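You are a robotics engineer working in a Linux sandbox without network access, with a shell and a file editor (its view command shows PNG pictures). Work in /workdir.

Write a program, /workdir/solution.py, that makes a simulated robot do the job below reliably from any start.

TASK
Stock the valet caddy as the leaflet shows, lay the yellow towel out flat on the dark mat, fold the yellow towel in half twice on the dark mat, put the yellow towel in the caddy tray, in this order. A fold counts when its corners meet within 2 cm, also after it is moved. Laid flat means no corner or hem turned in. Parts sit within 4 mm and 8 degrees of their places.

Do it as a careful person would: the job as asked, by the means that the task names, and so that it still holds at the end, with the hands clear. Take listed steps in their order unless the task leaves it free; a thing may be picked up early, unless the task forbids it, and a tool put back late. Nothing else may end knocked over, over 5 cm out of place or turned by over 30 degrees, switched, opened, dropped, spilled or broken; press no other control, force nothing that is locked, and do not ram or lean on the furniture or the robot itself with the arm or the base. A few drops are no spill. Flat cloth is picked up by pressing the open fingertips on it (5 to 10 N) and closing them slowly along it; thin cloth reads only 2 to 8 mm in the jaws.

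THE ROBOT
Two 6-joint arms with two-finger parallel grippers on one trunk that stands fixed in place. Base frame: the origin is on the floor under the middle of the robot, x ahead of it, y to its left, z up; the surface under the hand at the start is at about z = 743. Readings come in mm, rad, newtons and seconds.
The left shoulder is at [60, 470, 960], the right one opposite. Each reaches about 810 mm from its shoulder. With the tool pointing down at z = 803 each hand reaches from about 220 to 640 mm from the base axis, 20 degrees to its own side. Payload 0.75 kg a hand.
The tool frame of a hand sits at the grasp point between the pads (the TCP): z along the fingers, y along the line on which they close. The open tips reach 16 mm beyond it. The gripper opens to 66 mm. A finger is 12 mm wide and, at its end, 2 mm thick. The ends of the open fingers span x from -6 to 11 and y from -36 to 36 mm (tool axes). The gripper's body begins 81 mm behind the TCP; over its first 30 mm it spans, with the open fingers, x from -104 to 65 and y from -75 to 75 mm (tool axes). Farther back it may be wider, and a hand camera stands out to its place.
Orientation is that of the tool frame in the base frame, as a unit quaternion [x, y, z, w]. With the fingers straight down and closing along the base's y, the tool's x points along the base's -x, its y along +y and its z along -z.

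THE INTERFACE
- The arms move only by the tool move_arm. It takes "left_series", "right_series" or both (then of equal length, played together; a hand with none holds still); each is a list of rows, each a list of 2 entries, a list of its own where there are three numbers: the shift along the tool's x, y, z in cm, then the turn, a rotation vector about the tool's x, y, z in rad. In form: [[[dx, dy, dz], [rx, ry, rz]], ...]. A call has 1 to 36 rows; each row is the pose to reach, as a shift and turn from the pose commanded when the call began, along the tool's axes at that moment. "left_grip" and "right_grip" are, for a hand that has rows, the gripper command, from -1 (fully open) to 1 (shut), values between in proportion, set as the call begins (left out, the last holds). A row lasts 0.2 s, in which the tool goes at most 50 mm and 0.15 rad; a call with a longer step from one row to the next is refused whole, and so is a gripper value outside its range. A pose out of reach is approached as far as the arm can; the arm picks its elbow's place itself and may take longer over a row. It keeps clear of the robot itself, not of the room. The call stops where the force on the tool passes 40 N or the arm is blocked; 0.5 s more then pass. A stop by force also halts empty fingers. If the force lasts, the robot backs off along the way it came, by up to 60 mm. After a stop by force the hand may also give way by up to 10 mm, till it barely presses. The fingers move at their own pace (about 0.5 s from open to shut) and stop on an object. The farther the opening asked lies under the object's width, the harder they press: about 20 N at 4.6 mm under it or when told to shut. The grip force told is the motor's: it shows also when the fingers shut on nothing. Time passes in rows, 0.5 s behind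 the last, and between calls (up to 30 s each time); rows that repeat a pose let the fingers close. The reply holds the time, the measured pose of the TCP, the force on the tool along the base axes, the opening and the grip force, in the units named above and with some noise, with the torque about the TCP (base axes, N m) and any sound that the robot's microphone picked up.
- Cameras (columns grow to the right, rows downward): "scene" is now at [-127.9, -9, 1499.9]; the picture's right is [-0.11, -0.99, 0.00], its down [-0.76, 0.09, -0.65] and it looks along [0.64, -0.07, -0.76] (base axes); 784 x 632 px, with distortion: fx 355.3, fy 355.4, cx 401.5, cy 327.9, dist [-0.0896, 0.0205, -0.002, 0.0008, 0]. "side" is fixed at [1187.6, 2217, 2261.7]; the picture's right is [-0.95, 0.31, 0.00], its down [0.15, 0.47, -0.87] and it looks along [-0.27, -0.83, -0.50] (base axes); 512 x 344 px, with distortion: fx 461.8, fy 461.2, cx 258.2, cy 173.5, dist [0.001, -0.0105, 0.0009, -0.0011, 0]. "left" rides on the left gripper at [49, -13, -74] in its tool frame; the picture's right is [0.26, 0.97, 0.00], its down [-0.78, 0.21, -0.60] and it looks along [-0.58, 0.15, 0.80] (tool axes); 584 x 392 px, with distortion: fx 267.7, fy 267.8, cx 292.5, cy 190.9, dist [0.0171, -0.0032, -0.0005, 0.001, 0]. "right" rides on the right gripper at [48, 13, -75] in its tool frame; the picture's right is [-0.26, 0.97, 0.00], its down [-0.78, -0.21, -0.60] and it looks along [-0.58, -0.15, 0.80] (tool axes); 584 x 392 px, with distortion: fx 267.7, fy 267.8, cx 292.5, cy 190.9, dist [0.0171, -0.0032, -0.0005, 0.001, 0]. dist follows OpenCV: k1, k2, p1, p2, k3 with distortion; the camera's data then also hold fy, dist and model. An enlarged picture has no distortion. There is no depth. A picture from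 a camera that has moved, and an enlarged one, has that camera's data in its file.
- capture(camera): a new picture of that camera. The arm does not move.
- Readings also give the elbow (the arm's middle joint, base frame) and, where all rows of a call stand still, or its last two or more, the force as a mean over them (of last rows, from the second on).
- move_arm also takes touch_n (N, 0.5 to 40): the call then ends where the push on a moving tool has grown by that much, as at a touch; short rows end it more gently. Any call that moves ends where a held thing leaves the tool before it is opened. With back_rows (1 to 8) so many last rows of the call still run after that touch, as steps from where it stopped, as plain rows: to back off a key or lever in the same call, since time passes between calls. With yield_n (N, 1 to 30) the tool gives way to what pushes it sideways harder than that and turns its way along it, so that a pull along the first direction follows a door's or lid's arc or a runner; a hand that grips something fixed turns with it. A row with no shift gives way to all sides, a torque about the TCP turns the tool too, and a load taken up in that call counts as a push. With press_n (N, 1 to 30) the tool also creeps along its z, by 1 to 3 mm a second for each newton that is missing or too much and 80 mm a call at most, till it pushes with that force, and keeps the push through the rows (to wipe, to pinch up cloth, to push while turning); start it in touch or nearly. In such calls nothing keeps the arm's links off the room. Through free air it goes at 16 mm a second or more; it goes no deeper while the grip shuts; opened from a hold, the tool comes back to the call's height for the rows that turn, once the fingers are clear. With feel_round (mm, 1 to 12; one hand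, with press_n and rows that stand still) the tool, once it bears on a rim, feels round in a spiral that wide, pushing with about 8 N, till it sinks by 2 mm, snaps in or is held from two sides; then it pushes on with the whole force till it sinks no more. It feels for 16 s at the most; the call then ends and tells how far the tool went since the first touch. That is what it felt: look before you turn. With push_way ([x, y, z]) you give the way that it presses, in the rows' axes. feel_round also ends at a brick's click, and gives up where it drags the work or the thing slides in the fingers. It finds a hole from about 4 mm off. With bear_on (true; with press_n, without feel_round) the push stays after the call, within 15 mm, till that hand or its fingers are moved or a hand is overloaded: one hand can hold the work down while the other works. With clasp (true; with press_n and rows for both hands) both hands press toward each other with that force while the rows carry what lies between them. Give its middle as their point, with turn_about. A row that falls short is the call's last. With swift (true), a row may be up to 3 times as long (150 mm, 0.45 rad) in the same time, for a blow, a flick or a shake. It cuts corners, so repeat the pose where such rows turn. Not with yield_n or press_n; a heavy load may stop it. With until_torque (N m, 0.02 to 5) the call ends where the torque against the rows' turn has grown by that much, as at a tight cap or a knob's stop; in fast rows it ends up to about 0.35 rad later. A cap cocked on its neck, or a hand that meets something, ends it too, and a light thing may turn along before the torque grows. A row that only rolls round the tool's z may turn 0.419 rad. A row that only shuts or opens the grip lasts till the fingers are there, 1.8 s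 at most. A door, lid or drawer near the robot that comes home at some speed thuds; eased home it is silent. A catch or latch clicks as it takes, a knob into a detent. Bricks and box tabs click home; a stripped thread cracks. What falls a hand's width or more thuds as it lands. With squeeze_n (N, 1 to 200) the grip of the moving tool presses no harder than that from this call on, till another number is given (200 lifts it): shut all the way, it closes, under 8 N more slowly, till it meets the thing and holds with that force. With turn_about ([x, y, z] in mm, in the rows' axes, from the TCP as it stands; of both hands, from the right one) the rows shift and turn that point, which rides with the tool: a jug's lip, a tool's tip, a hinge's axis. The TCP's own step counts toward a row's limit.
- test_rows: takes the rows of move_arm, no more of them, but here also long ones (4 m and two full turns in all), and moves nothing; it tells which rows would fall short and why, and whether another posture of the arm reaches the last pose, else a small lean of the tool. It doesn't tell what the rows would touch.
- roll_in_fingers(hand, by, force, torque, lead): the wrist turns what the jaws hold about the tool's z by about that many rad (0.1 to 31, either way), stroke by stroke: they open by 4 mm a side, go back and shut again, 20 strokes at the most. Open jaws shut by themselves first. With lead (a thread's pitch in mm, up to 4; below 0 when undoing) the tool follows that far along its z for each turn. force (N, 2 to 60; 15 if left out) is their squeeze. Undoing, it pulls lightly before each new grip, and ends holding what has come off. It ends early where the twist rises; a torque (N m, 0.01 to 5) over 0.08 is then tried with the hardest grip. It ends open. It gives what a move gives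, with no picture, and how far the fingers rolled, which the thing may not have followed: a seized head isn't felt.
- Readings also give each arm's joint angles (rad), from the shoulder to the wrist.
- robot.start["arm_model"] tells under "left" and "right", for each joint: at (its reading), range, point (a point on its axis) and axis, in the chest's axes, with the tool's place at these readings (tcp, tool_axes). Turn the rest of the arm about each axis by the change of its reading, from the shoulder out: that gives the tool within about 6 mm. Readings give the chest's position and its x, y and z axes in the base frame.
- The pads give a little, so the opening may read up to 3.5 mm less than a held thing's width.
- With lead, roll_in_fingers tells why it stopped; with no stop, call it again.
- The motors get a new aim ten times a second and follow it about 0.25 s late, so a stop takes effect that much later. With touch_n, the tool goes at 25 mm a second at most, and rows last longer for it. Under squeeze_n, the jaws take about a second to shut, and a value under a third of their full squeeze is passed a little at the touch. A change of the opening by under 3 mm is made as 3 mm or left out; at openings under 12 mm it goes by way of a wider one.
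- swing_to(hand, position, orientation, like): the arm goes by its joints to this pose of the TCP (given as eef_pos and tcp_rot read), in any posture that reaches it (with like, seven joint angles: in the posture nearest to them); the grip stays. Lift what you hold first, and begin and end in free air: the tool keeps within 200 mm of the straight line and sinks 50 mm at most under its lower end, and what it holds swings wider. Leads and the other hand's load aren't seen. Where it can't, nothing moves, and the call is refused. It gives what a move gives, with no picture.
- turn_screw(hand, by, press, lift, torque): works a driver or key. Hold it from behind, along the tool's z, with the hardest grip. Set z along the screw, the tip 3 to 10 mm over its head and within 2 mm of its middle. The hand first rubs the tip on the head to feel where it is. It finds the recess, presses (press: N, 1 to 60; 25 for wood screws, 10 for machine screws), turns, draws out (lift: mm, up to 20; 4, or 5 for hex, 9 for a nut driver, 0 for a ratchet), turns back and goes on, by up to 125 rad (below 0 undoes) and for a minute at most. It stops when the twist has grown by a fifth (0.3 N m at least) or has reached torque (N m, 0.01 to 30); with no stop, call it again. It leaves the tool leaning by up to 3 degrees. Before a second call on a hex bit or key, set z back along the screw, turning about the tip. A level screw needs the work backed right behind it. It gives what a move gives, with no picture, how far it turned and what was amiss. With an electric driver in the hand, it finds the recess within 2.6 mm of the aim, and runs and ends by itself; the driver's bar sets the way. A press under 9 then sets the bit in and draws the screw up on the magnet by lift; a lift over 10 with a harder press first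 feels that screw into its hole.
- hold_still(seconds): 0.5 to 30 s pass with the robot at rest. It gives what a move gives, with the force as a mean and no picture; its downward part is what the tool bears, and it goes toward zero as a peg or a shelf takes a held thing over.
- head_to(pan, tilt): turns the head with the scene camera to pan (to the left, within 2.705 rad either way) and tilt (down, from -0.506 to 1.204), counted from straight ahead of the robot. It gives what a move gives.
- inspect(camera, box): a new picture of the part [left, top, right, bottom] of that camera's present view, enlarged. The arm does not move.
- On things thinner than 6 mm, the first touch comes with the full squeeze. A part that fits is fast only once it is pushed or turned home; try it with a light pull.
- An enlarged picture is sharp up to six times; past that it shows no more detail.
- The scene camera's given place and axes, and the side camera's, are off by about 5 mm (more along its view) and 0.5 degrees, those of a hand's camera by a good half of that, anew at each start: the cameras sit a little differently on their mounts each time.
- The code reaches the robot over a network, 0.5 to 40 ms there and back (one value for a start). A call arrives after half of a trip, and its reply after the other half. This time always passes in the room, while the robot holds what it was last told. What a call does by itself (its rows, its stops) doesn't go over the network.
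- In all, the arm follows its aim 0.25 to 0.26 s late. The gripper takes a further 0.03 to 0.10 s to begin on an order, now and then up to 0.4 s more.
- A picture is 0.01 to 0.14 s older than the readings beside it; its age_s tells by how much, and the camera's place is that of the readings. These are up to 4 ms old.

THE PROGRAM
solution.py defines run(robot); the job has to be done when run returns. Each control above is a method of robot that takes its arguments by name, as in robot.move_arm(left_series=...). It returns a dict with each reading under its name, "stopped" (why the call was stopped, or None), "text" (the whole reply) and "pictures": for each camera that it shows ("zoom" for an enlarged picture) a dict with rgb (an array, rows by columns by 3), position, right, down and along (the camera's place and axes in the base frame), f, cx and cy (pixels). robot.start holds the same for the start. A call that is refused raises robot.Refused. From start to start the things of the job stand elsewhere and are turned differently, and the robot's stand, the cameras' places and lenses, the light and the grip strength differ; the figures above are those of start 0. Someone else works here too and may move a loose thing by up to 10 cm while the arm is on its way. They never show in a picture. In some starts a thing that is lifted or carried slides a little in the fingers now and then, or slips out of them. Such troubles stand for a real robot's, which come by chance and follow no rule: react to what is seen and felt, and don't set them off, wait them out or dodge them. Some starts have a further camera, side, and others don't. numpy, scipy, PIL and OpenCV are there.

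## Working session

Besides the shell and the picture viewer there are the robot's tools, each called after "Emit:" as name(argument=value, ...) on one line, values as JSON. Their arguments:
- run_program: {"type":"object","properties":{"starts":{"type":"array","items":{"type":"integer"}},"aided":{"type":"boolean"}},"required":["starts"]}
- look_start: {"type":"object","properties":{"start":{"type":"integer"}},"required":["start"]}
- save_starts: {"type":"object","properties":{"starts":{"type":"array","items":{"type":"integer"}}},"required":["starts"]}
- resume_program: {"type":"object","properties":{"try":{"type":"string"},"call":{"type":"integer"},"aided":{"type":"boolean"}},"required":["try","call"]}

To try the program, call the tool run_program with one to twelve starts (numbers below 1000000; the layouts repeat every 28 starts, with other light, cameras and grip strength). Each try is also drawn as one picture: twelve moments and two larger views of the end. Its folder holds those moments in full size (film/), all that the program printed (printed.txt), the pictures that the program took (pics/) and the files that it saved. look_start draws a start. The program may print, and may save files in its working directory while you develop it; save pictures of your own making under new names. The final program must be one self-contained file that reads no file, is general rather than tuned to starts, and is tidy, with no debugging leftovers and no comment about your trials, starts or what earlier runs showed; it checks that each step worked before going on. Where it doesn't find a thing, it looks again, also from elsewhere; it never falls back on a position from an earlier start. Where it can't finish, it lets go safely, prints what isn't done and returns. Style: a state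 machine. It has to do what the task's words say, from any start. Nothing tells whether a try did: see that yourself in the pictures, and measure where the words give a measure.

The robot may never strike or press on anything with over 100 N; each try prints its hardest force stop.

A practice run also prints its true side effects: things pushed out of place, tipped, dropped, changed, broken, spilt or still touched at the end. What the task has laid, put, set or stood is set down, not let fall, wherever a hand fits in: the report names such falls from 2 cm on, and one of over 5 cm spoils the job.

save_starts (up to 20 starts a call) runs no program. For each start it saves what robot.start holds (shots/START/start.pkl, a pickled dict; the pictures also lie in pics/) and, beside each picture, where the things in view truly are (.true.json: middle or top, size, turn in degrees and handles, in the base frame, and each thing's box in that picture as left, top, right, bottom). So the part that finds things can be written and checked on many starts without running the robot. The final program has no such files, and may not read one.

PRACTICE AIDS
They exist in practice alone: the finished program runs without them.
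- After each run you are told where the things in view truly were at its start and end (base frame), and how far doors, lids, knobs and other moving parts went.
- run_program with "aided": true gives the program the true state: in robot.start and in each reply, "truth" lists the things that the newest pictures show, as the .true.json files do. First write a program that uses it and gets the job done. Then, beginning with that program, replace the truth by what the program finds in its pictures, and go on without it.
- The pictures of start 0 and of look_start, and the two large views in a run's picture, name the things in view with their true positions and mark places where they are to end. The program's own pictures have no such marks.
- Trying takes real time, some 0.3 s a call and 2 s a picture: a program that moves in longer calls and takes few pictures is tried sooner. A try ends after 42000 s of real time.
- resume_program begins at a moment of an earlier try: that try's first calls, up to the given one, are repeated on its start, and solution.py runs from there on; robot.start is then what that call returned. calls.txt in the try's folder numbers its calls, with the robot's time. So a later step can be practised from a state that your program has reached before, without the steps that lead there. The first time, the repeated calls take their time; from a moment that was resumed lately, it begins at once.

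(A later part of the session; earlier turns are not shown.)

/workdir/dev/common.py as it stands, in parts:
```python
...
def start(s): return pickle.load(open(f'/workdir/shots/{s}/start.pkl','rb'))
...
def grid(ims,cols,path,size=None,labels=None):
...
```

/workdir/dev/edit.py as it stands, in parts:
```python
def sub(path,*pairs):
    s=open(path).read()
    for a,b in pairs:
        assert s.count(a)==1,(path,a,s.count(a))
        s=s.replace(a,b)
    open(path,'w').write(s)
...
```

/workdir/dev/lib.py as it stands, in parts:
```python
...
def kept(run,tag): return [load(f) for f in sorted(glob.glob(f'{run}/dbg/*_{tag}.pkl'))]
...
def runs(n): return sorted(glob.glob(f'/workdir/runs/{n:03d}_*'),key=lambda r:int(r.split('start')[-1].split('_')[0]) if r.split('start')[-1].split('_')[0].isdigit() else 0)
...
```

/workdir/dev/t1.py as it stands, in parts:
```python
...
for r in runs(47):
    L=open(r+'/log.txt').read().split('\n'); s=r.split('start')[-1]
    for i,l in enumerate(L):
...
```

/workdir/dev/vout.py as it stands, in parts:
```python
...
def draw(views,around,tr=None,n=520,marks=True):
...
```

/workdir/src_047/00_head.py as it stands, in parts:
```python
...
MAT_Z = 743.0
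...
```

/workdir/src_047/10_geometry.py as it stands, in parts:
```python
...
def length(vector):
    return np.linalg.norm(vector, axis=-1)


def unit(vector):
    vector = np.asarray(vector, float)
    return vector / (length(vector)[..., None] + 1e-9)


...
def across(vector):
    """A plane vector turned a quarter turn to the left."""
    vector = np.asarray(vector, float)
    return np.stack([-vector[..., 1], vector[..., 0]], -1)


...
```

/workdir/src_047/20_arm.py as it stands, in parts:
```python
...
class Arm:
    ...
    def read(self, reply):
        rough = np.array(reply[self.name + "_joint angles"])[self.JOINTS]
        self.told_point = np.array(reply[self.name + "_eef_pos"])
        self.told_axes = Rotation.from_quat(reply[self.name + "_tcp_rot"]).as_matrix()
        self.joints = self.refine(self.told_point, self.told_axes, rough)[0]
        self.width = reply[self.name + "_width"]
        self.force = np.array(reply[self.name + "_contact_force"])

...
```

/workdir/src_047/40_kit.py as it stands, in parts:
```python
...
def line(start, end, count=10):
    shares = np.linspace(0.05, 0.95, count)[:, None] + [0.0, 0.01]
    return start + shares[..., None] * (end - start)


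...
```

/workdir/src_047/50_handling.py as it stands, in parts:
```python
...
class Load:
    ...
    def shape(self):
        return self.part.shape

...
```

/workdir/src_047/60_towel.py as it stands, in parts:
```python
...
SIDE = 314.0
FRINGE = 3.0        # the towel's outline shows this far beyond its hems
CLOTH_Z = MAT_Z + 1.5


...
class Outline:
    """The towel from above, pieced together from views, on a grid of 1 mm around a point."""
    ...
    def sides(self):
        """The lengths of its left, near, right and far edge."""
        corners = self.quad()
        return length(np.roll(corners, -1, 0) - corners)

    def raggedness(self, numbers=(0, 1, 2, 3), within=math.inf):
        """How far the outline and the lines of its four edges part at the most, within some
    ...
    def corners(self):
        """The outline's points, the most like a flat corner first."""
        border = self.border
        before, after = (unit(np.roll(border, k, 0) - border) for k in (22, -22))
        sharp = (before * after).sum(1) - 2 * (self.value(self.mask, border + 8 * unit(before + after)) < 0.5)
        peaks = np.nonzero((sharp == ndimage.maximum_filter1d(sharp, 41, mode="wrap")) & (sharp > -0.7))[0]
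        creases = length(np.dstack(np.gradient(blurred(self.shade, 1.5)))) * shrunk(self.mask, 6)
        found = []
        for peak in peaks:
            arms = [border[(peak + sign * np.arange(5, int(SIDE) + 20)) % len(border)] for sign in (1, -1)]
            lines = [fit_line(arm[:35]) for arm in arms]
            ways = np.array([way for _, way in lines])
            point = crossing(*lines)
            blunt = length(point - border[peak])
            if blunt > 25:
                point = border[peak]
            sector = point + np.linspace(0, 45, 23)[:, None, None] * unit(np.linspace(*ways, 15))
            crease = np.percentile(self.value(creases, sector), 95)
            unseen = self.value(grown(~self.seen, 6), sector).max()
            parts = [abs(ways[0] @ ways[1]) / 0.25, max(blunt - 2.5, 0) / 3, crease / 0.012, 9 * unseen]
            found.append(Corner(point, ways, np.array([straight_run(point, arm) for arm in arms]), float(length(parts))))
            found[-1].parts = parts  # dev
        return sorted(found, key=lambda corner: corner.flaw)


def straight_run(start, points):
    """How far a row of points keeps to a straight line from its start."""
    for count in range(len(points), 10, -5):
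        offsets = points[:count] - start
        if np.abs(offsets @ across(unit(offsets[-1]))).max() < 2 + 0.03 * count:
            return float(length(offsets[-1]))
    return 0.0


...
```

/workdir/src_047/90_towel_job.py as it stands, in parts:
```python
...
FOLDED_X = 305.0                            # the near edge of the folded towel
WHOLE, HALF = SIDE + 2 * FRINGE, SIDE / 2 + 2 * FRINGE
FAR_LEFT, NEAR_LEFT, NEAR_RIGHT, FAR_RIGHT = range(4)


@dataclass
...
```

View /workdir/view/a.png

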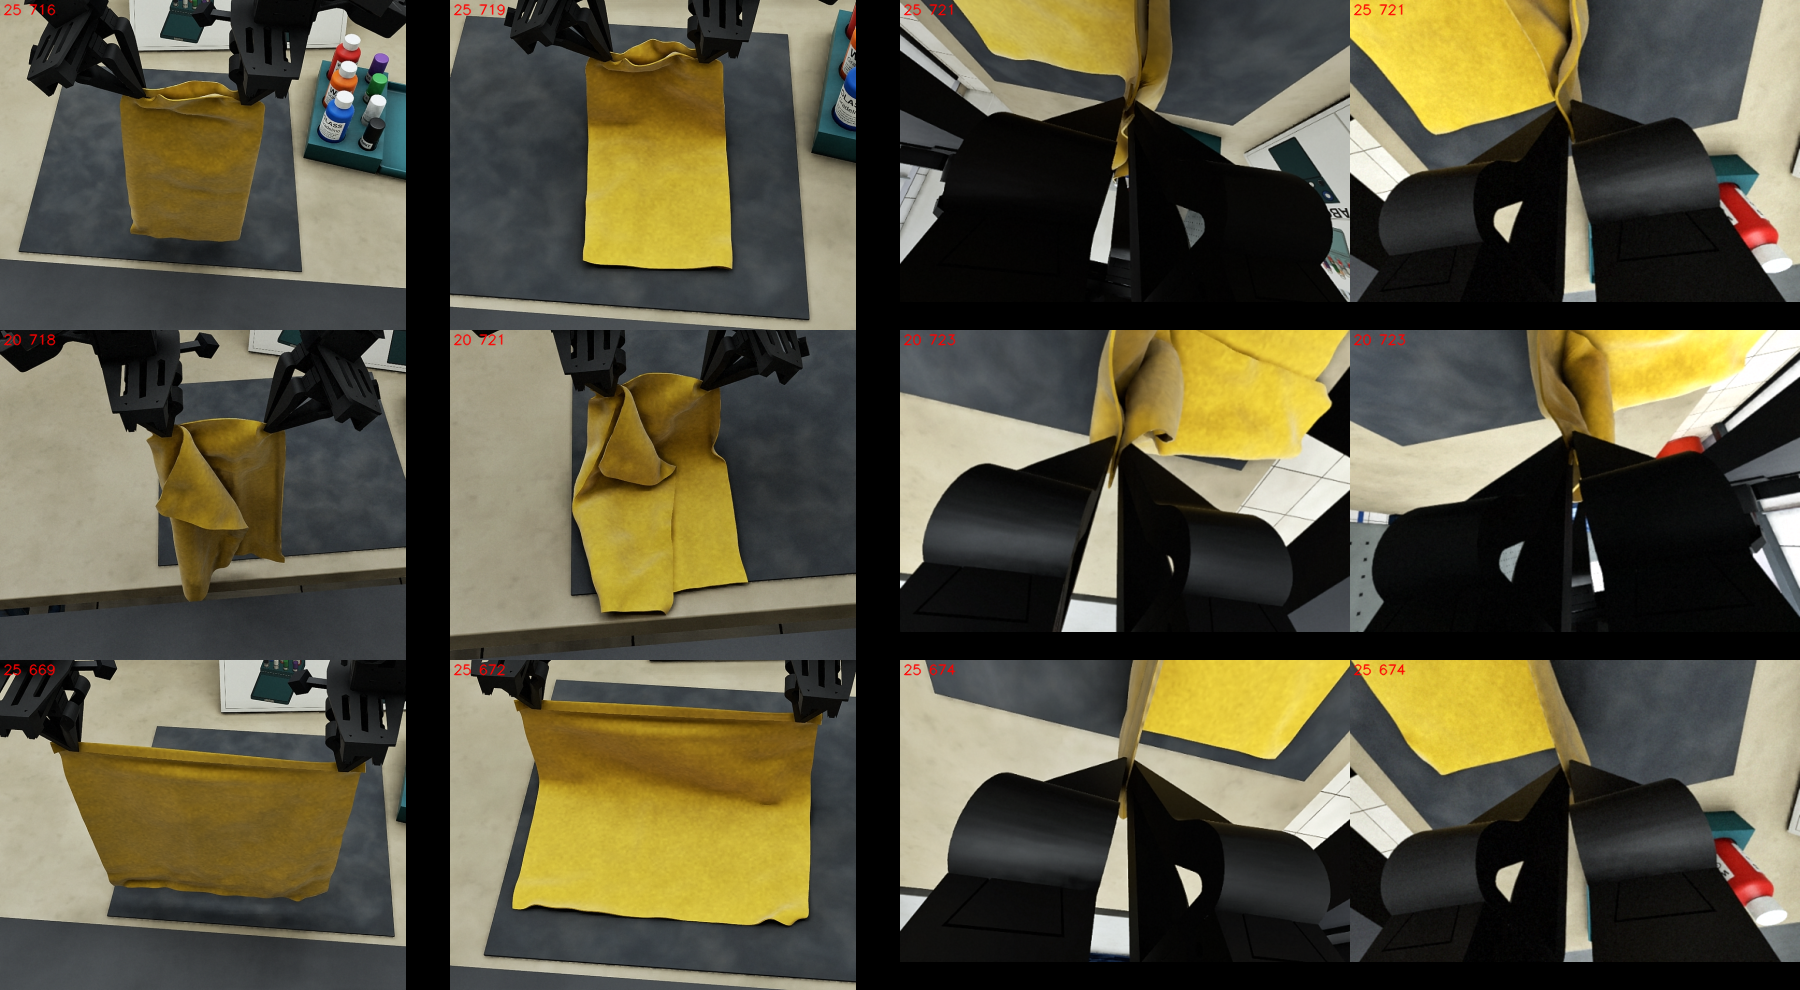

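```bash
cd /workdir && cat src/30_calibration.py && sed -n 1,120p src/40_kit.py && cat dev/mock.py
```

```text
# ---------------------------------------------------------------- calibration on the mat

def mat_edge_pixels(view):
    """Pixels where dark grey meets the bench's beige, each with a step to its light side."""
    colour = blurred(view.rgb, 1.2)
    light = colour.mean(2)
    slope = np.dstack(np.gradient(light)[::-1])
    steep = length(slope)
    rows, columns = np.nonzero((steep > 0.07 * light + 2) & view.free)
    pixels, normal = np.c_[columns, rows].astype(float), unit(slope[rows, columns])
    before, here, after = (pick(steep, pixels + k * normal) for k in (-1, 0, 1))
    crest = (here > before) & (here >= after)
    pixels += normal * ((before - after) / np.minimum(2 * (before - 2 * here + after), -1e-3))[:, None]
    for reach in (4, 6):
        dark, bright = pick(colour, pixels - reach * normal), pick(colour, pixels + reach * normal) + 1
        ratio = dark / bright
        crest &= (ratio.mean(1) > 0.2) & (ratio.mean(1) < 0.62)
        crest &= (ratio[:, 2] > 1.08 * ratio[:, 0]) & (ratio[:, 2] < 1.9 * ratio[:, 0])
        crest &= (ratio[:, 1] > 0.97 * ratio[:, 0]) & (ratio[:, 1] < ratio[:, 2])
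        crest &= bright[:, 0] > 0.9 * bright[:, 2]
    return pixels[crest], normal[crest]


def mat_edge_points(view):
    """Those pixels laid on the mat's level, with their outward normals there."""
    pixels, normal = mat_edge_pixels(view)
    if len(pixels) == 0:
        return pixels, pixels, pixels
    points = view.on_level(pixels, MAT_Z)
    along = unit((view.on_level(pixels + across(normal), MAT_Z) - points)[:, :2])
    near = length(points - view.origin) < 3.0 * (view.origin[2] - MAT_Z)
    return pixels[near], points[near, :2], across(along)[near]


def rough_mat(views):
    """The mat's middle by a vote of the edges seen; None if too little of it shows."""
    found = [mat_edge_points(view)[1:] for view in views]
    points, normals = (np.vstack(part) for part in zip(*found))
    middle = []
    for axis, (low, high) in enumerate([(DECK_X + 130, 700), (-350, 350)]):
        square = np.abs(normals[:, axis]) > 0.9
        votes = points[square, axis] - np.sign(normals[square, axis]) * MAT_HALF[axis]
        counts, bins = np.histogram(votes, np.arange(low, high, 5.0))
        counts = ndimage.gaussian_filter1d(counts.astype(float), 5, mode="constant") * 12
        if counts.max() < 40:
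            return None
        middle.append(bins[counts.argmax()])
    return Frame(np.array(middle), 0.0)


def calibrate(rig, mat, shots):
    """Fits both arms' joint offsets and camera mounts, and the mat's place, to the mat's
    edges in the shots (pairs of arm and view). Returns the mat and the misfit in pixels."""
    spread = np.r_[np.tile([.015, .015, .02, .05, .05, .05, 3, 3, 4, .005, .005, .005], 2), 200, 200, .1]
    guess = np.r_[np.zeros(24), mat.origin, mat.yaw]
    sides = np.array([[1.0, 0.0], [0.0, 1.0], [-1.0, 0.0], [0.0, -1.0]])

    def unpack(values, arm):
        part = values[12 * rig.arms.index(arm):][:12]
        return part[:6], part[6:], Frame(values[24:26], values[26])

    def misfits(values, matches):
        errors = []
        for (arm, view), (sights, side) in zip(shots, matches):
            offsets, mount, frame = unpack(values, arm)
            origin, axes = arm.camera(view.joints, view.eye, offsets, mount)
            outward = frame.world(sides) - frame.origin
            facing = ((origin[:2] - frame.world(sides * MAT_HALF)) * outward).sum(1) > 0
            edges = at(frame.world(sides * MAT_HALF), np.where(facing, BENCH_Z, MAT_Z))
            planes = unit(np.cross(at(across(outward), 0.0), edges - origin)) @ axes
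            errors.append((sights * planes[side]).sum(1) * view.lens[0, 0])
        return np.concatenate(errors)

    values = guess.copy()
    for gate, scale in ((110, 20.0), (50, 6.0), (18, 2.0), (6, 0.6)):
        matches = []
        for arm, view in shots:
            offsets, mount, frame = unpack(values, arm)
            view.origin, view.axes = arm.camera(view.joints, view.eye, offsets, mount)
            pixels, points, normals = mat_edge_points(view)
            local = frame.local(points)
            fit = frame.local(frame.origin + normals) @ sides.T
            side = fit.argmax(1)
            beyond = ((local - (sides * MAT_HALF)[side]) * sides[side]).sum(1)
            keep = (fit.max(1, initial=0) > 0.9) & (np.abs(beyond) < gate)
            keep &= np.all(np.abs(local) < MAT_HALF + gate, 1)
            sights = unit(view.sight(pixels[keep])) if keep.any() else np.zeros((0, 3))
            matches.append((sights[::3], side[keep][::3]))

        def cost(trial):
            errors = misfits(trial, matches) / scale
            return np.r_[0.4 * np.sign(errors) * np.sqrt(np.log1p(errors ** 2)), (trial - guess) / spread]

        values = least_squares(cost, values, x_scale=spread, max_nfev=15).x
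    for arm in rig.arms:
        arm.offsets, arm.mount, mat = unpack(values, arm)
    seen = {arm: sum(len(side) for (own, _), (_, side) in zip(shots, matches) if own is arm)
            for arm in rig.arms}
    if min(seen.values()) < 200:
        return mat, math.inf
    return mat, float(np.median(np.abs(misfits(values, matches))))


BENCH_TINT = np.array([1.03, 1.0, 0.87])


def balance_white(arm, mat, views):
    """Sets a camera's gains so that the bench around the mat shows in its true tint."""
    around = plan_grid(-MAT_HALF - 30, MAT_HALF + 31, 5.0).reshape(-1, 2)
    points = at(mat.world(around[(np.abs(around) - MAT_HALF).max(1) > 12]), BENCH_Z)
    colours = np.vstack([view.sample(view.rgb, points[view.sees(points)]) for view in views])
    colours = colours[(colours.max(1) < 250) & (colours[:, 1] > np.percentile(colours[:, 1], 30))]
    gains = BENCH_TINT / np.median(colours / colours[:, 1:2], 0)
    arm.gains = arm.gains * gains / gains.min()
    trace('gains', arm.name, arm.gains)  # dev


# Looks at the mat for the left hand, mirrored for the right: the bearing off the mat as seen
# from the shoulder, the distance, the height, the roll, and the lean outward and to the left.
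SURVEY = [(-0.2, 590, 1060, 2.0, 0.4, 0.0), (-0.1, 460, 1040, 0.5, -0.1, -0.3),
          (-0.1, 460, 990, 0.5, -0.4, 0.3), (-0.1, 590, 980, -0.1, 0.7, 0.0),
          (0.3, 320, 1060, -0.5, 0.5, -0.5), (0.5, 410, 980, -1.6, -0.2, -0.2),
          (0.4, 410, 980, -2.0, 0.2, -0.1), (0.2, 350, 1040, -2.6, 0.8, 0.3)]


def survey(rig, arm, middle, stretch=1.0):
    """Looks at the mat from many sides; returns pairs of arm and view."""
    shots = []
    for swing, distance, z, roll, outward, sideways in SURVEY:
        azimuth = arm.azimuth(middle) + arm.side * swing
        way = heading(azimuth)
        place = Place(at(arm.shoulder[:2] + stretch * distance * way, z), azimuth + arm.side * roll,
                      outward * way + arm.side * sideways * across(way))
        if arm.reaches(place):
            rig.go({arm: place}, opening=FULL_OPENING, pause=2)
            shots.append((arm, rig.look(arm)))
    rig.rest(arm)
    return shots


# ---------------------------------------------------------------- seeing the kit

@dataclass(frozen=True)
class Shape:
    """A turned part: its size, and the height above its foot at which it is gripped."""
    height: float
    radius: float
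    top_radius: float
    shoulder: float
    cap: float
    grip: float


BOTTLE = Shape(height=120.0, radius=21.0, top_radius=12.3, shoulder=88.0, cap=16.0, grip=66.0)
STICK = Shape(height=85.0, radius=12.0, top_radius=12.0, shoulder=85.0, cap=0.0, grip=65.0)


@dataclass(frozen=True)
class Part:
    name: str
    shape: Shape
    colour: str


PARTS = [Part("glass cleaner bottle", BOTTLE, "blue"), Part("wax bottle", BOTTLE, "orange"),
         Part("wheel cleaner bottle", BOTTLE, "red"), Part("touch-up paint stick", STICK, "black"),
         Part("lacquer stick", STICK, "white"), Part("door seal stick", STICK, "green"),
         Part("lock oil stick", STICK, "purple")]
# Hue and its tolerance in degrees, and the least saturation.
HUES = {"red": (0, 11, 0.5), "orange": (22, 10, 0.55), "yellow": (47, 14, 0.36), "green": (127, 28, 0.25),
        "teal": (188, 14, 0.25), "blue": (220, 14, 0.5), "purple": (270, 22, 0.22)}

# The caddy in its own frame: a block with holes, and the tray toward -y.
BLOCK_Z, HOLE_Z, TRAY_Z = 780.0, 748.0, 744.0
BLOCK = np.array([[-102.0, 42.0], [102.0, 42.0], [102.0, 161.0], [-102.0, 161.0]])
TRAY_MIDDLE, TRAY_HALF = np.array([0.0, -59.0]), 96.0
HOLES = {BOTTLE: np.array([[x, 126.5] for x in (-68.0, 0.0, 68.0)]),
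         STICK: np.array([[x, 67.5] for x in (-76.5, -25.5, 25.5, 76.5)])}
HOLE_PLAY = 2.0


def ramp(value, low, high):
    return np.clip((value - low) / (high - low), 0, 1)


def likeness(rgb, colour):
    """How much each pixel looks like a colour, from 0 to 1."""
    hue, saturation, value = cv2.split(cv2.cvtColor(blurred(rgb, 0.8) / 255, cv2.COLOR_RGB2HSV))
    light = np.percentile(value, 85)
    if colour == "white":
        return ramp(saturation, 0.13, 0.07) * ramp(value, 0.85 * light, 1.12 * light)
    if colour == "black":
        around = cv2.morphologyEx(value, cv2.MORPH_CLOSE, np.ones((45, 45)))
        return ramp(value / (around + 0.02), 0.8, 0.55) * ramp(saturation * value, 0.1, 0.06)
    middle, tolerance, least = HUES[colour]
    return (ramp(np.abs((hue - middle + 180) % 360 - 180), 1.2 * tolerance, 0.8 * tolerance)
            * ramp(saturation, 0.85 * least, 1.15 * least) * ramp(value, 0.08, 0.16))


def plan_grid(low, high, step):
    """Points on the bench, indexed by x and then by y."""
    return np.dstack(np.meshgrid(*(np.arange(a, b, step) for a, b in zip(low, high)), indexing="ij"))


def ring(radius, count=32):
    """A circle as short edge segments."""
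    angles = np.linspace(0, 2 * math.pi, count, endpoint=False)
    return radius * heading(angles[:, None] + [0.0, 0.02])


def line(start, end, count=10):
    shares = np.linspace(0.05, 0.95, count)[:, None] + [0.0, 0.01]
    return start + shares[..., None] * (end - start)


def fit_edges(view, model, spans, colour=None):
    """The values, each within its span, at which the model's edge segments best meet edges
    in the picture, and the contrast along them there. With a colour, each segment has a third
    point, on the side where that colour is to be."""
    spans = np.array(spans, float)
    values = np.zeros(len(spans))
    steps = np.linspace(-1, 1, {2: 61, 3: 21, 4: 11}[len(spans)])
    trials = np.array(list(itertools.product(steps, repeat=len(spans))), np.float32)
    like = likeness(view.rgb, colour) if colour else None
    for share in (1.0, 0.25, 0.08):
        segments = model(values)
        seen = view.sees(segments[:, 0])
        if seen.sum() < 12:
            return values, 0.0
        pixels = view.project(segments[seen])
        normals = across(unit(pixels[:, 1] - pixels[:, 0]))
        shifts = np.array([((view.project(model(values + change)[seen, 0]) - pixels[:, 0]) * normals).sum(1)
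                           for change in np.diag(share * spans)], np.float32)
        reach = math.ceil(np.abs(shifts).sum(0).max()) + 8
        spots = pixels[:, :1] + np.arange(-reach, reach, 0.25)[:, None] * normals[:, None]

        def slope(image, width):
            return ndimage.gaussian_filter1d(pick(image, spots), 4 * width, axis=1, order=1) * 10 * width

        light = ndimage.gaussian_filter1d(pick(view.rgb, spots).mean(2), 16, axis=1)
        strength = np.sqrt(np.tanh(2 * length(slope(view.rgb, 1.0)) / (light + 25)) / 2)
        if colour:
            inward = np.sign(((pixels[:, 2] - pixels[:, 0]) * normals).sum(1))
            strength *= 1 + 0.8 * np.clip(1.5 * inward[:, None] * slope(like, 1.5), -1, 0.4)
        strength *= pick(view.free, spots) > 0.99
        stride = 4 * (steps[1] - steps[0]) * np.abs(shifts).mean(1).max()
        strength = ndimage.maximum_filter1d(strength, 1 + 2 * int(stride / 2), axis=1)
        scores = strength[np.arange(len(pixels)), np.rint((trials @ shifts + reach) * 4).astype(int)]
        best = (scores.mean(1) - 0.01 * ((values / spans + share * trials) ** 2).sum(1)).argmax()
        values = values + share * spans * trials[best]
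    return values, float(scores[best].mean() ** 2)


def part_edges(shape, foot, axis, eye):
    """The edges by which a part with this foot and axis shows to an eye, each with a point on
    the side of the body's colour, or its own start where that is neither side."""
    side = unit(np.cross(axis, eye - foot))
    plane = np.array([side, np.cross(axis, side)])      # its second axis points away from the eye
    rim, sole = ring(shape.top_radius) @ plane, ring(shape.radius - 0.3)[19:30] @ plane
    far, near = foot + shape.height * axis + rim[:17], foot + (shape.height - shape.cap) * axis + rim[19:30]
"""kinematic dry run: reach, clearances and exceptions only"""
from lib import *
import lib
S0=start(0)
class MockRig(Rig):
    def __init__(s):
        super().__init__(FakeRobot(S0)); s.polys=[]; s.maxlean=0; s.taut=1e9; s.standing=[]; s.worst={}; s.state=''
        for a in s.arms: a.width=66.
        s.pic={a:S0['pictures'][a.name] for a in s.arms}; s.eyes={a:a.eye(View(s.pic[a])) for a in s.arms}
    def note(s,kind,v,info):
        k=(kind,s.state)
        if v<s.worst.get(k,(1e9,))[0]: s.worst[k]=(round(float(v)),info)
    def move(s,paths,speed=200.,opening=None,pause=0,**o):
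        paths={a:p if isinstance(p,list) else [p] for a,p in paths.items()}
        ways=s._steps(paths,speed); now={a:a.place for a in s.arms}
        for ps in zip(*ways.values()):
            P={**now,**dict(zip(ways,ps))}; s.note('hands',hands_apart(*P.values()),[(np.round(p.tip).tolist(),round(float(p.yaw),2),np.round(p.lean,2).tolist()) for p in P.values()])
        for a,steps in ways.items():
            if opening is not None: a.width=max(opening,2.5)
            pl=[a.solve(q,slack=0.1) for q in steps]
            if any(j is None for j in pl): raise Trouble(f'way out of {a.name} reach {[(np.round(q.tip),q.yaw,q.lean) for q,j in zip(steps,pl) if j is None][0]}')
            for q in steps:
                info=(a.name,np.round(q.tip).tolist(),round(float(q.yaw),2),np.round(q.lean,2).tolist())
                if q.point[2]<900:
                    P=q.world(np.vstack([hand_points(a.width),BODY_POINTS]))
                    s.note('floor',q.world(np.vstack([BODY_POINTS,*[o[4:] for o in a.finger_outlines()]]))[:,2].min()-MAT_Z,info)
                    s.note('deck',np.maximum(P[:,0]-DECK_X,P[:,2]-DECK_Z).min(),info)
                    if q.point[1]<-50: s.note('parts',min(np.maximum(length(P[:,:2]-f[:2])-r,P[:,2]-f[2]-h).min() for sh,f in s.standing for r,h in ((sh.radius,sh.height-sh.cap),(sh.top_radius,sh.height))),info)
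            a.joints=pl[-1]; a.told_point,a.told_axes,_=a.forward(a.joints)
            s.maxlean=max(s.maxlean,*[length(q.lean) for q in steps])
        pull=max(0,span(s)-s.taut)*0.6; w=unit(s.right.place.tip-s.left.place.tip); s.left.force=pull*w; s.right.force=-pull*w
    def stay(s,arms,rows=1,opening=None,**o):
        for a in arms:
            if opening is not None: a.width=max(opening,2.5)
    def press(s,shifts,force,rows,opening=None,**o):
        s.move({a:a.place.shifted(at(v,0.)) for a,v in shifts.items()},opening=opening)
        for a in shifts: a.force=np.array([0,0,9.])
    def wait(s,t): pass
    def allows(s,a,p): return True
    def look(s,a):
        v=View(s.pic[a]); v.origin,v.axes=a.camera(a.joints,s.eyes[a],a.offsets,a.mount); v.rgb=np.full_like(v.rgb,70)
        for P in s.polys:
            P=np.array(P,float); Q=np.vstack([np.linspace(p,q,20) for p,q in zip(P,np.roll(P,-1,0))])
            cv2.fillPoly(v.rgb,[(v.project(at(Q,CLOTH_Z)).clip(-3000,3000)*8).astype(np.int32)],(220,190,40),cv2.LINE_AA,3)
        return v.behind([a.place.world(o) for o in a.finger_outlines()])
LAYOUTS=pickle.load(open('/workdir/dev/layouts.pkl','rb'))
def make(n):
    mat,c,yaw=LAYOUTS[n]
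    job=Job(FakeRobot(S0)); job.rig=MockRig(); job.mat=Frame(np.array(mat,float),0.); job.caddy=Frame(np.array(c),yaw)
    job.layout=dict(zip(PARTS,np.vstack(list(HOLES.values())))); job.seated=list(PARTS); job.rig.standing=job.standing(); job.visits=Counter()
    return job
```

```bash
cd /workdir/dev && cat > t.py <<'E'
from lib import *
P=[]
for n in list(range(28))+list(range(100,160)):
    s=start(n); p=s['pictures'].get('scene')
    P.append(list(p['position'])+[p['f'],*p['rgb'].shape[:2]]+list(s.get('head pan, tilt',[9,9])))
P=np.array(P); print(P.min(0),P.max(0),sep='\n'); print(P[:6]); print([k for k in s if 'head' in k], s['pictures']['scene'].keys())
ims=[start(n)['pictures']['scene']['rgb'][150:480,230:620] for n in range(100,124)]
grid(ims,6,'/workdir/view/a.png',size=(300,254),labels=[str(n) for n in range(100,124)])
E
python3 t.py
```

```text
[-814.4   -12.8  1482.5   337.8   632.    784.     -0.17    0.71]
[  19.  2557.4 2046.9  795.3  632.   784.     9.     9. ]
[[-127.9    -9.   1499.9   355.3   632.    784.     -0.11    0.87]
 [-123.3     1.5  1506.4   361.1   632.    784.      0.02    0.79]
 [-136.7    -3.6  1488.5   399.2   632.    784.     -0.05    1.02]
 [  19.    845.4  1904.1   689.7   632.    784.      9.      9.  ]
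 [-124.2    -7.   1505.3   420.6   632.    784.     -0.08    0.8 ]
 [-127.7   -11.9  1500.7   415.1   632.    784.     -0.15    0.85]]
['head pan, tilt'] dict_keys(['position', 'right', 'down', 'along', 'f', 'cx', 'cy', 'fy', 'dist', 'model', 'age_s', 'rgb'])
```

View /workdir/view/a.png

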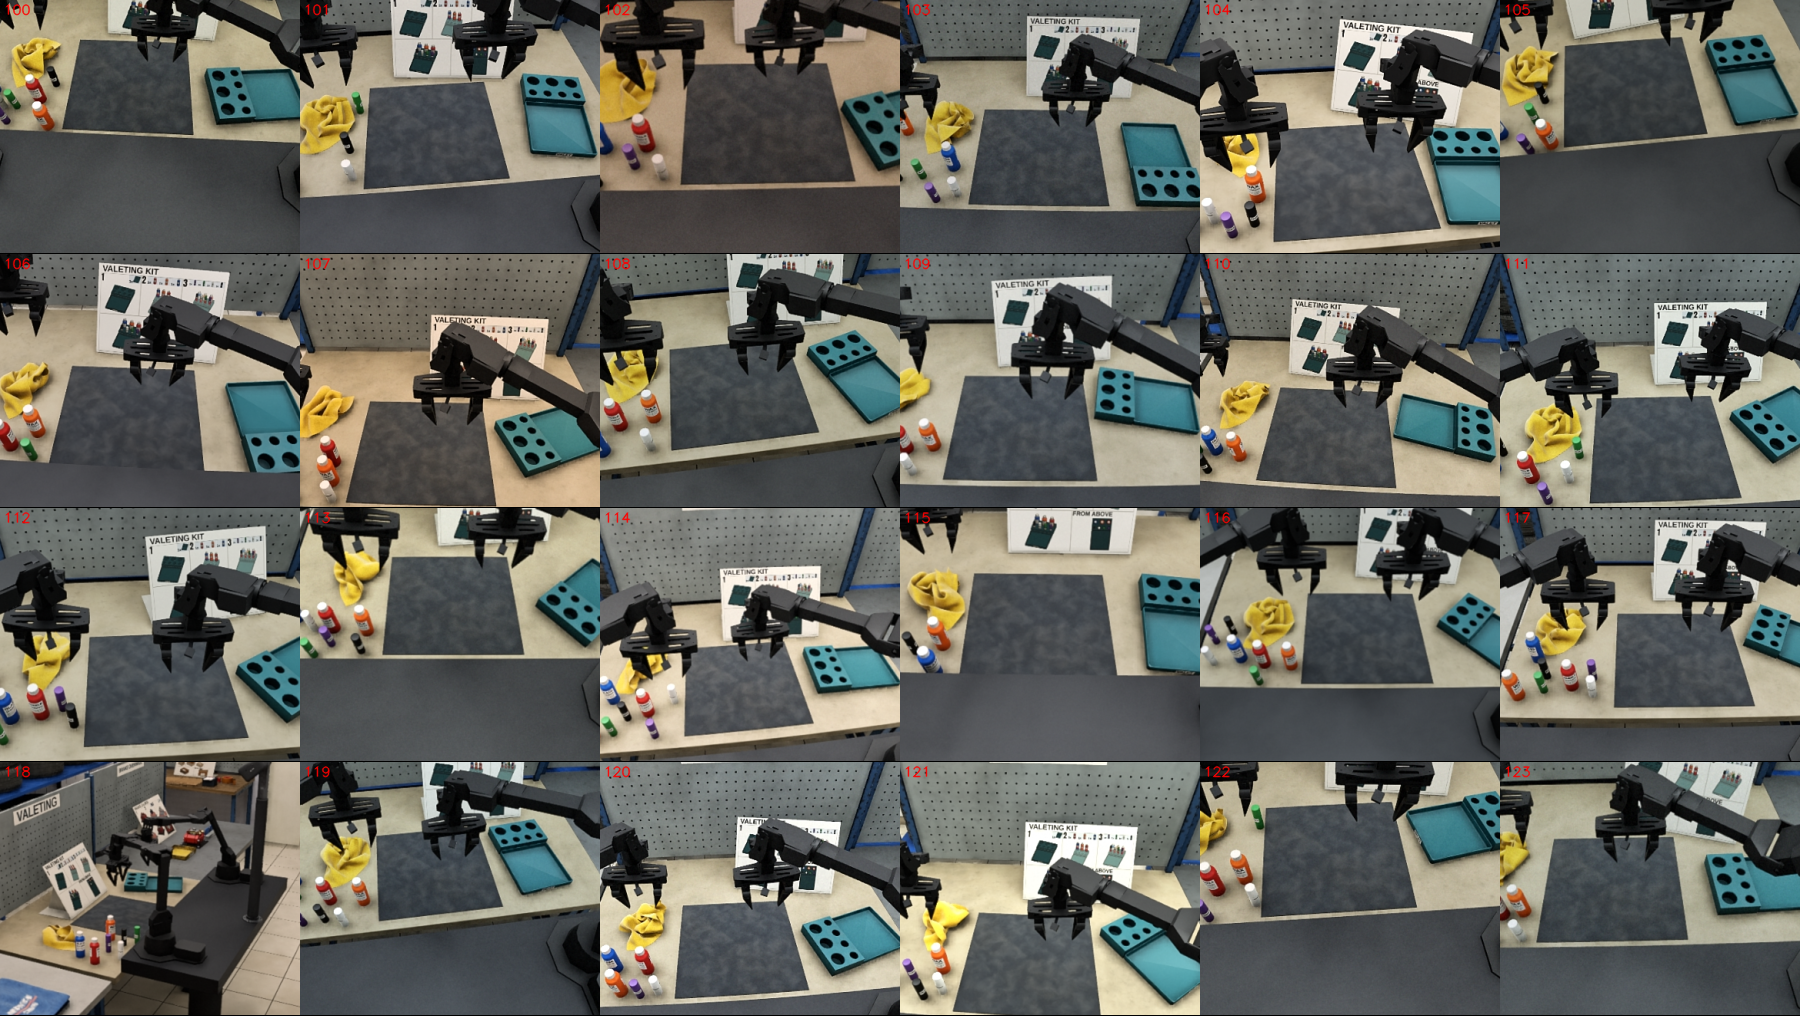

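```bash
cd /workdir/dev && cat edit.py && cat > e.py <<'E'
from edit import *
sub('/workdir/src/60_towel.py',
('''        return sorted(found, key=lambda corner: corner.flaw)
''','''        return sorted(found, key=lambda corner: corner.flaw)

    def hems(self):
        """Each edge that runs a whole side's length from corner to corner: its flaw, its corners
        from left to right as seen from outside, and the way from it inward."""
        for first, second in itertools.permutations(self.corners(), 2):
            along = unit(second.point - first.point)
            inward, short = across(along), abs(length(second.point - first.point) - WHOLE)
            if short < 50 and min(first.inward @ unit(inward + along), second.inward @ unit(inward - along)) > 0.85:
                yield first.flaw + second.flaw + short / 8, (first.point, second.point), inward
'''),
('''CLOTH_Z = MAT_Z + 1.5
''','''WHOLE, HALF = SIDE + 2 * FRINGE, SIDE / 2 + 2 * FRINGE
CLOTH_Z = MAT_Z + 1.5
FAR_LEFT, NEAR_LEFT, NEAR_RIGHT, FAR_RIGHT = range(4)
'''))
sub('/workdir/src/90_towel_job.py',('''WHOLE, HALF = SIDE + 2 * FRINGE, SIDE / 2 + 2 * FRINGE
FAR_LEFT, NEAR_LEFT, NEAR_RIGHT, FAR_RIGHT = range(4)
''',''))
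E
python3 e.py; cat > t.py <<'E'
from vout import *
import re
ims=[];lab=[]
for r in runs(47):
    L=open(r+'/log.txt').read(); ns=[int(n) for n in re.findall(r'\[(\d+) \S+ \S+\] == OPEN_OUT',L)]; ks=kept(r,'scan')
    for n in ns:
        k=next((k for k in ks if k['n']>n),None)
        if k is None: continue
        im,o=draw(k['obj'],k['around'],None,480,marks=False); c=(o.border.min(0)+o.border.max(0))/2; low=np.round(c)-240
        px=lambda p:(int(round(479-(p[1]-low[1]))),int(round(479-(p[0]-low[0]))))
        for f,(a,b),inw in o.hems():
            cv2.line(im,px(a),px(b),(255,0,0),1); cv2.putText(im,'%.1f'%f,px((a+b)/2+30*inw+[0,20]),0,0.8,(0,0,255),2,cv2.LINE_AA)
        ims.append(im); lab.append(r.split('start')[-1]+' '+str(k['n']))
grid(ims,6,'/workdir/view/a.png',size=(310,310),labels=lab)
E
python3 t.py
```

```text
def sub(path,*pairs):
    s=open(path).read()
    for a,b in pairs:
        assert s.count(a)==1,(path,a,s.count(a))
        s=s.replace(a,b)
    open(path,'w').write(s)
def between(path,first,last,text):
    s=open(path).read(); a=s.index(first); b=s.index(last,a) if last else len(s)
    open(path,'w').write(s[:a]+text+s[b:])
```

View /workdir/view/a.png

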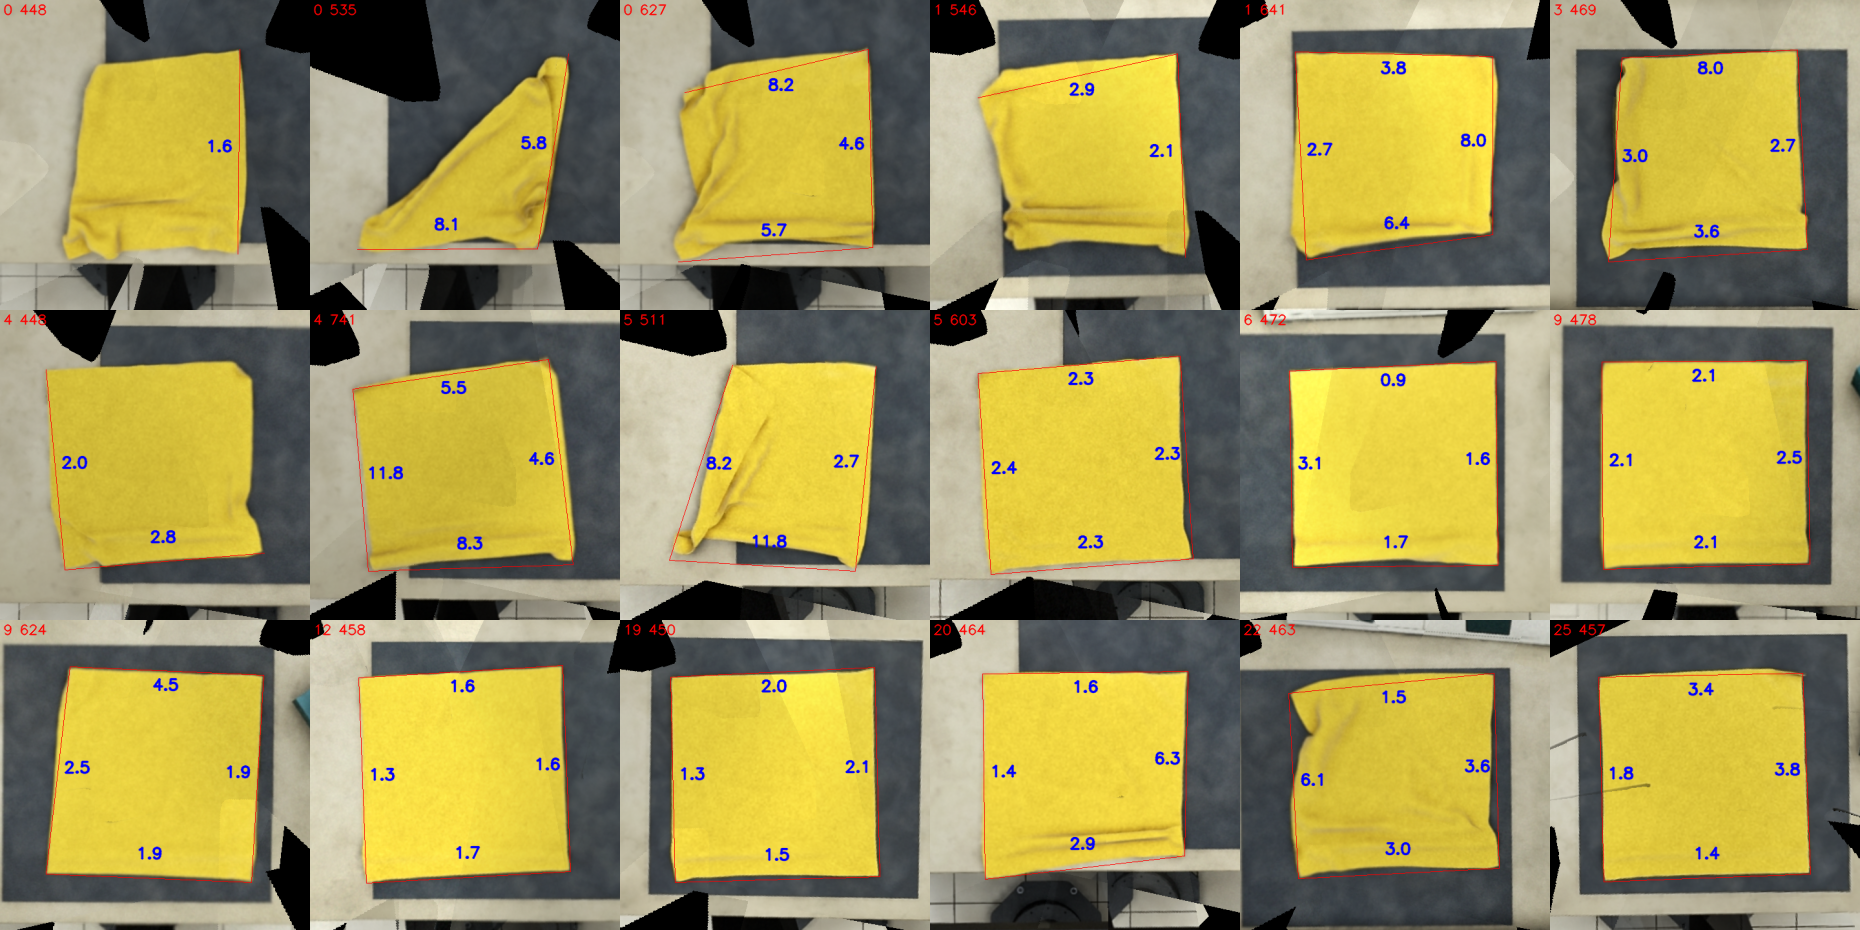

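```bash
cd /workdir/dev && cat > e.py <<'E'
from edit import *
sub('/workdir/src/60_towel.py',
('''                yield first.flaw + second.flaw + short / 8, (first.point, second.point), inward
''','''                bulge = length(np.linspace(first.point, second.point, 60)[:, None] - self.border).min(1).max()
                yield first.flaw + second.flaw + (short + bulge) / 8, (first.point, second.point), inward
'''))
E
python3 e.py; cat > t.py <<'E'
from vout import *
import re
rows=[]
for r in runs(int(sys.argv[1])):
    L=open(r+'/log.txt').read(); ks=kept(r,'scan')
    for n,op in re.findall(r'\[(\d+) \S+ \S+\] TOWEL scan \S+ open (\S+)',L):
        if float(op)<0.85: continue
        k=[k for k in ks if k['n']<int(n)][-1]; o=Outline(k['obj'],k['around'])
        rows.append((float(op),r.split('start')[-1],k['n'],round(o.area/SIDE**2,3),np.round(o.sides()-WHOLE).min(),round(o.raggedness()),np.round(sorted(h[0] for h in o.hems()),1),np.round([c.flaw for c in o.corners()],1)))
for r in sorted(rows,key=lambda r:r[0]): print(*r)
E
python3 t.py 47
```

```text
0.85 3 469 0.899 -48.0 17 [3.2 4.8 5.7 8.4] [0.7 0.7 1.2 1.4]
0.89 1 641 0.93 -49.0 13 [4.2 5.3 7.8 9. ] [0.9 1.2 1.4 1.5]
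0.9 22 463 0.94 -37.0 26 [3.6 4.3 5.  9.1] [0.6 0.7 0.9 1.2]
0.92 4 741 0.959 -32.0 14 [ 6.1  6.6 10.5 12.7] [1.3 2.  2.5 5.9]
0.93 1 682 0.977 -13.0 20 [5.1 5.9 6.2 8.3] [1.1 1.3 1.4 2.2]
0.93 1 728 0.971 -16.0 16 [5.  5.7 5.9 7.2] [0.9 1.1 1.3 1.6]
0.93 3 514 0.958 -21.0 23 [2.6 4.9] [0.5 0.6 0.9]
0.93 5 643 0.965 -29.0 21 [2.4 2.9 4.6 9.1] [0.5 0.8 0.8 1.8]
0.93 5 686 0.974 -22.0 18 [ 2.1  2.6  5.5 11.8] [0.4 0.5 0.7 3.2]
0.93 20 464 0.95 -46.0 11 [2.  2.1 4.  6.9] [0.5 0.7 0.9 1.1]
0.94 3 653 0.995 -21.0 11 [1.7 3.1 3.6 4.8] [0.4 0.6 0.8 1.2]
0.94 4 448 0.974 -20.0 27 [3.6 3.8] [0.4 0.5 1.1]
0.94 6 472 0.988 -23.0 7 [1.2 1.9 3.  3.7] [0.2 0.5 0.6 1. ]
0.95 3 564 0.983 -20.0 8 [2.2 3.7 4.1 4.3] [0.6 0.6 1.1 1.2]
0.95 4 786 1.013 -8.0 19 [3.2 6.9] [1.2 1.5 2. ]
0.95 4 879 1.001 -14.0 10 [3.3 4.7 5.1 5.2] [0.9 1.  1.3 2.4]
0.95 5 603 0.987 -17.0 9 [2.8 3.3 3.3 3.6] [0.6 0.7 0.8 1. ]
0.95 6 514 0.988 -24.0 8 [2.5 4.3 4.7 5.3] [0.6 0.9 1.  1.8]
0.95 25 549 0.984 -17.0 14 [4.4 4.7 5.5 7.6] [0.7 1.2 1.9 2.8]
0.96 3 703 1.0 -20.0 7 [1.6 2.  2.9 5.6] [0.4 0.6 0.7 1.2]
0.96 4 497 1.011 -11.0 20 [3.3 3.6 6.5 9.2] [0.5 1.1 1.6 2.8]
0.96 4 546 1.015 -12.0 10 [3.1 4.2 4.5 5.1] [0.9 1.1 1.4 2.1]
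0.96 4 833 1.013 -10.0 10 [3.9 3.9 4.5 7.5] [0.9 1.2 1.6 2.4]
0.96 6 565 0.991 -14.0 8 [2.2 3.9 4.5 5. ] [0.5 0.9 1.2 1.9]
0.96 9 718 1.004 -14.0 10 [2.2 3.7 4.7 4.8] [0.7 0.8 1.3 1.5]
0.96 12 644 1.008 -9.0 12 [3.4 4.  4.4 5.3] [0.6 1.1 1.1 1.7]
0.96 20 549 0.997 -15.0 7 [2.6 2.9 3.4 3.9] [0.7 0.8 0.8 1. ]
0.96 20 598 0.993 -17.0 9 [2.9 3.2 3.7 4.9] [0.6 0.8 1.2 1.6]
0.96 22 507 0.996 -16.0 5 [2.1 3.4 4.  4.7] [0.6 0.6 0.7 1.9]
0.96 25 498 0.994 -12.0 14 [2.8 3.6 5.  6.8] [0.6 0.7 0.9 2.1]
0.97 1 765 1.009 -12.0 19 [3.2 4.9] [0.7 0.9 1.4]
0.97 5 728 1.014 -20.0 8 [1.8 2.5 4.3 5.9] [0.4 0.8 1.2 2.6]
0.97 5 771 1.013 -14.0 12 [1.7 1.7 2.  3.6] [0.4 0.5 0.7 0.7]
0.97 6 609 0.991 -15.0 6 [2.4 3.2 3.4 3.5] [0.6 0.7 0.9 1. ]
0.97 6 660 0.987 -17.0 6 [1.9 3.2 3.6 4.4] [0.5 0.7 0.8 1.3]
0.97 9 478 1.028 -8.0 6 [2.5 2.7 2.7 3.1] [0.9 1.  1.  1.1]
0.97 9 668 1.017 -6.0 10 [3.1 3.5 3.9 5.5] [0.6 0.9 1.4 2. ]
0.97 12 500 1.017 -10.0 21 [2.6 6.4] [0.9 1.3 2.7]
0.97 12 596 1.015 -9.0 12 [4.5 4.5] [0.9 1.  1.2]
0.97 20 506 1.011 -14.0 10 [2.7 3.6 3.6 5.2] [0.6 0.9 1.3 1.5]
0.97 22 550 1.006 -19.0 10 [2.7 3.7 4.2 4.4] [0.8 0.8 0.9 1.9]
0.97 22 646 1.005 -12.0 9 [3.4 3.6 4.3 5.5] [0.7 0.8 1.3 1.7]
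0.98 3 610 1.012 -9.0 7 [2.  3.  3.6 3.7] [0.4 0.8 0.9 1.4]
0.98 9 624 1.028 -7.0 13 [2.4 2.6 3.7 5. ] [0.7 0.7 1.  1.4]
0.98 9 759 1.023 -15.0 12 [3.1 3.5 4.2 5.1] [1.1 1.2 1.4 1.4]
0.98 9 810 1.014 -16.0 12 [2.6 3.5 3.5 3.8] [0.7 1.  1.2 1.3]
0.98 12 458 1.016 -12.0 5 [2.  2.  2.1 2.2] [0.4 0.6 0.7 0.7]
0.98 12 551 1.014 -8.0 17 [2.2 3.7] [0.6 0.9 1.5]
0.98 19 450 1.021 -8.0 7 [2.2 2.4 2.6 2.7] [0.5 0.5 0.6 1.1]
0.98 22 596 1.011 -10.0 9 [3.6 4.6 5.3 5.4] [0.7 0.9 1.8 2.3]
0.98 25 640 1.01 -8.0 6 [2.6 2.6 3.6 3.8] [0.8 0.9 0.9 0.9]
0.99 25 457 1.029 -7.0 12 [1.9 2.2 4.2 4.5] [0.6 0.7 0.7 2.1]
0.99 25 589 1.021 -8.0 6 [2.8 3.1 3.9 5. ] [0.6 1.  1.3 1.6]
```

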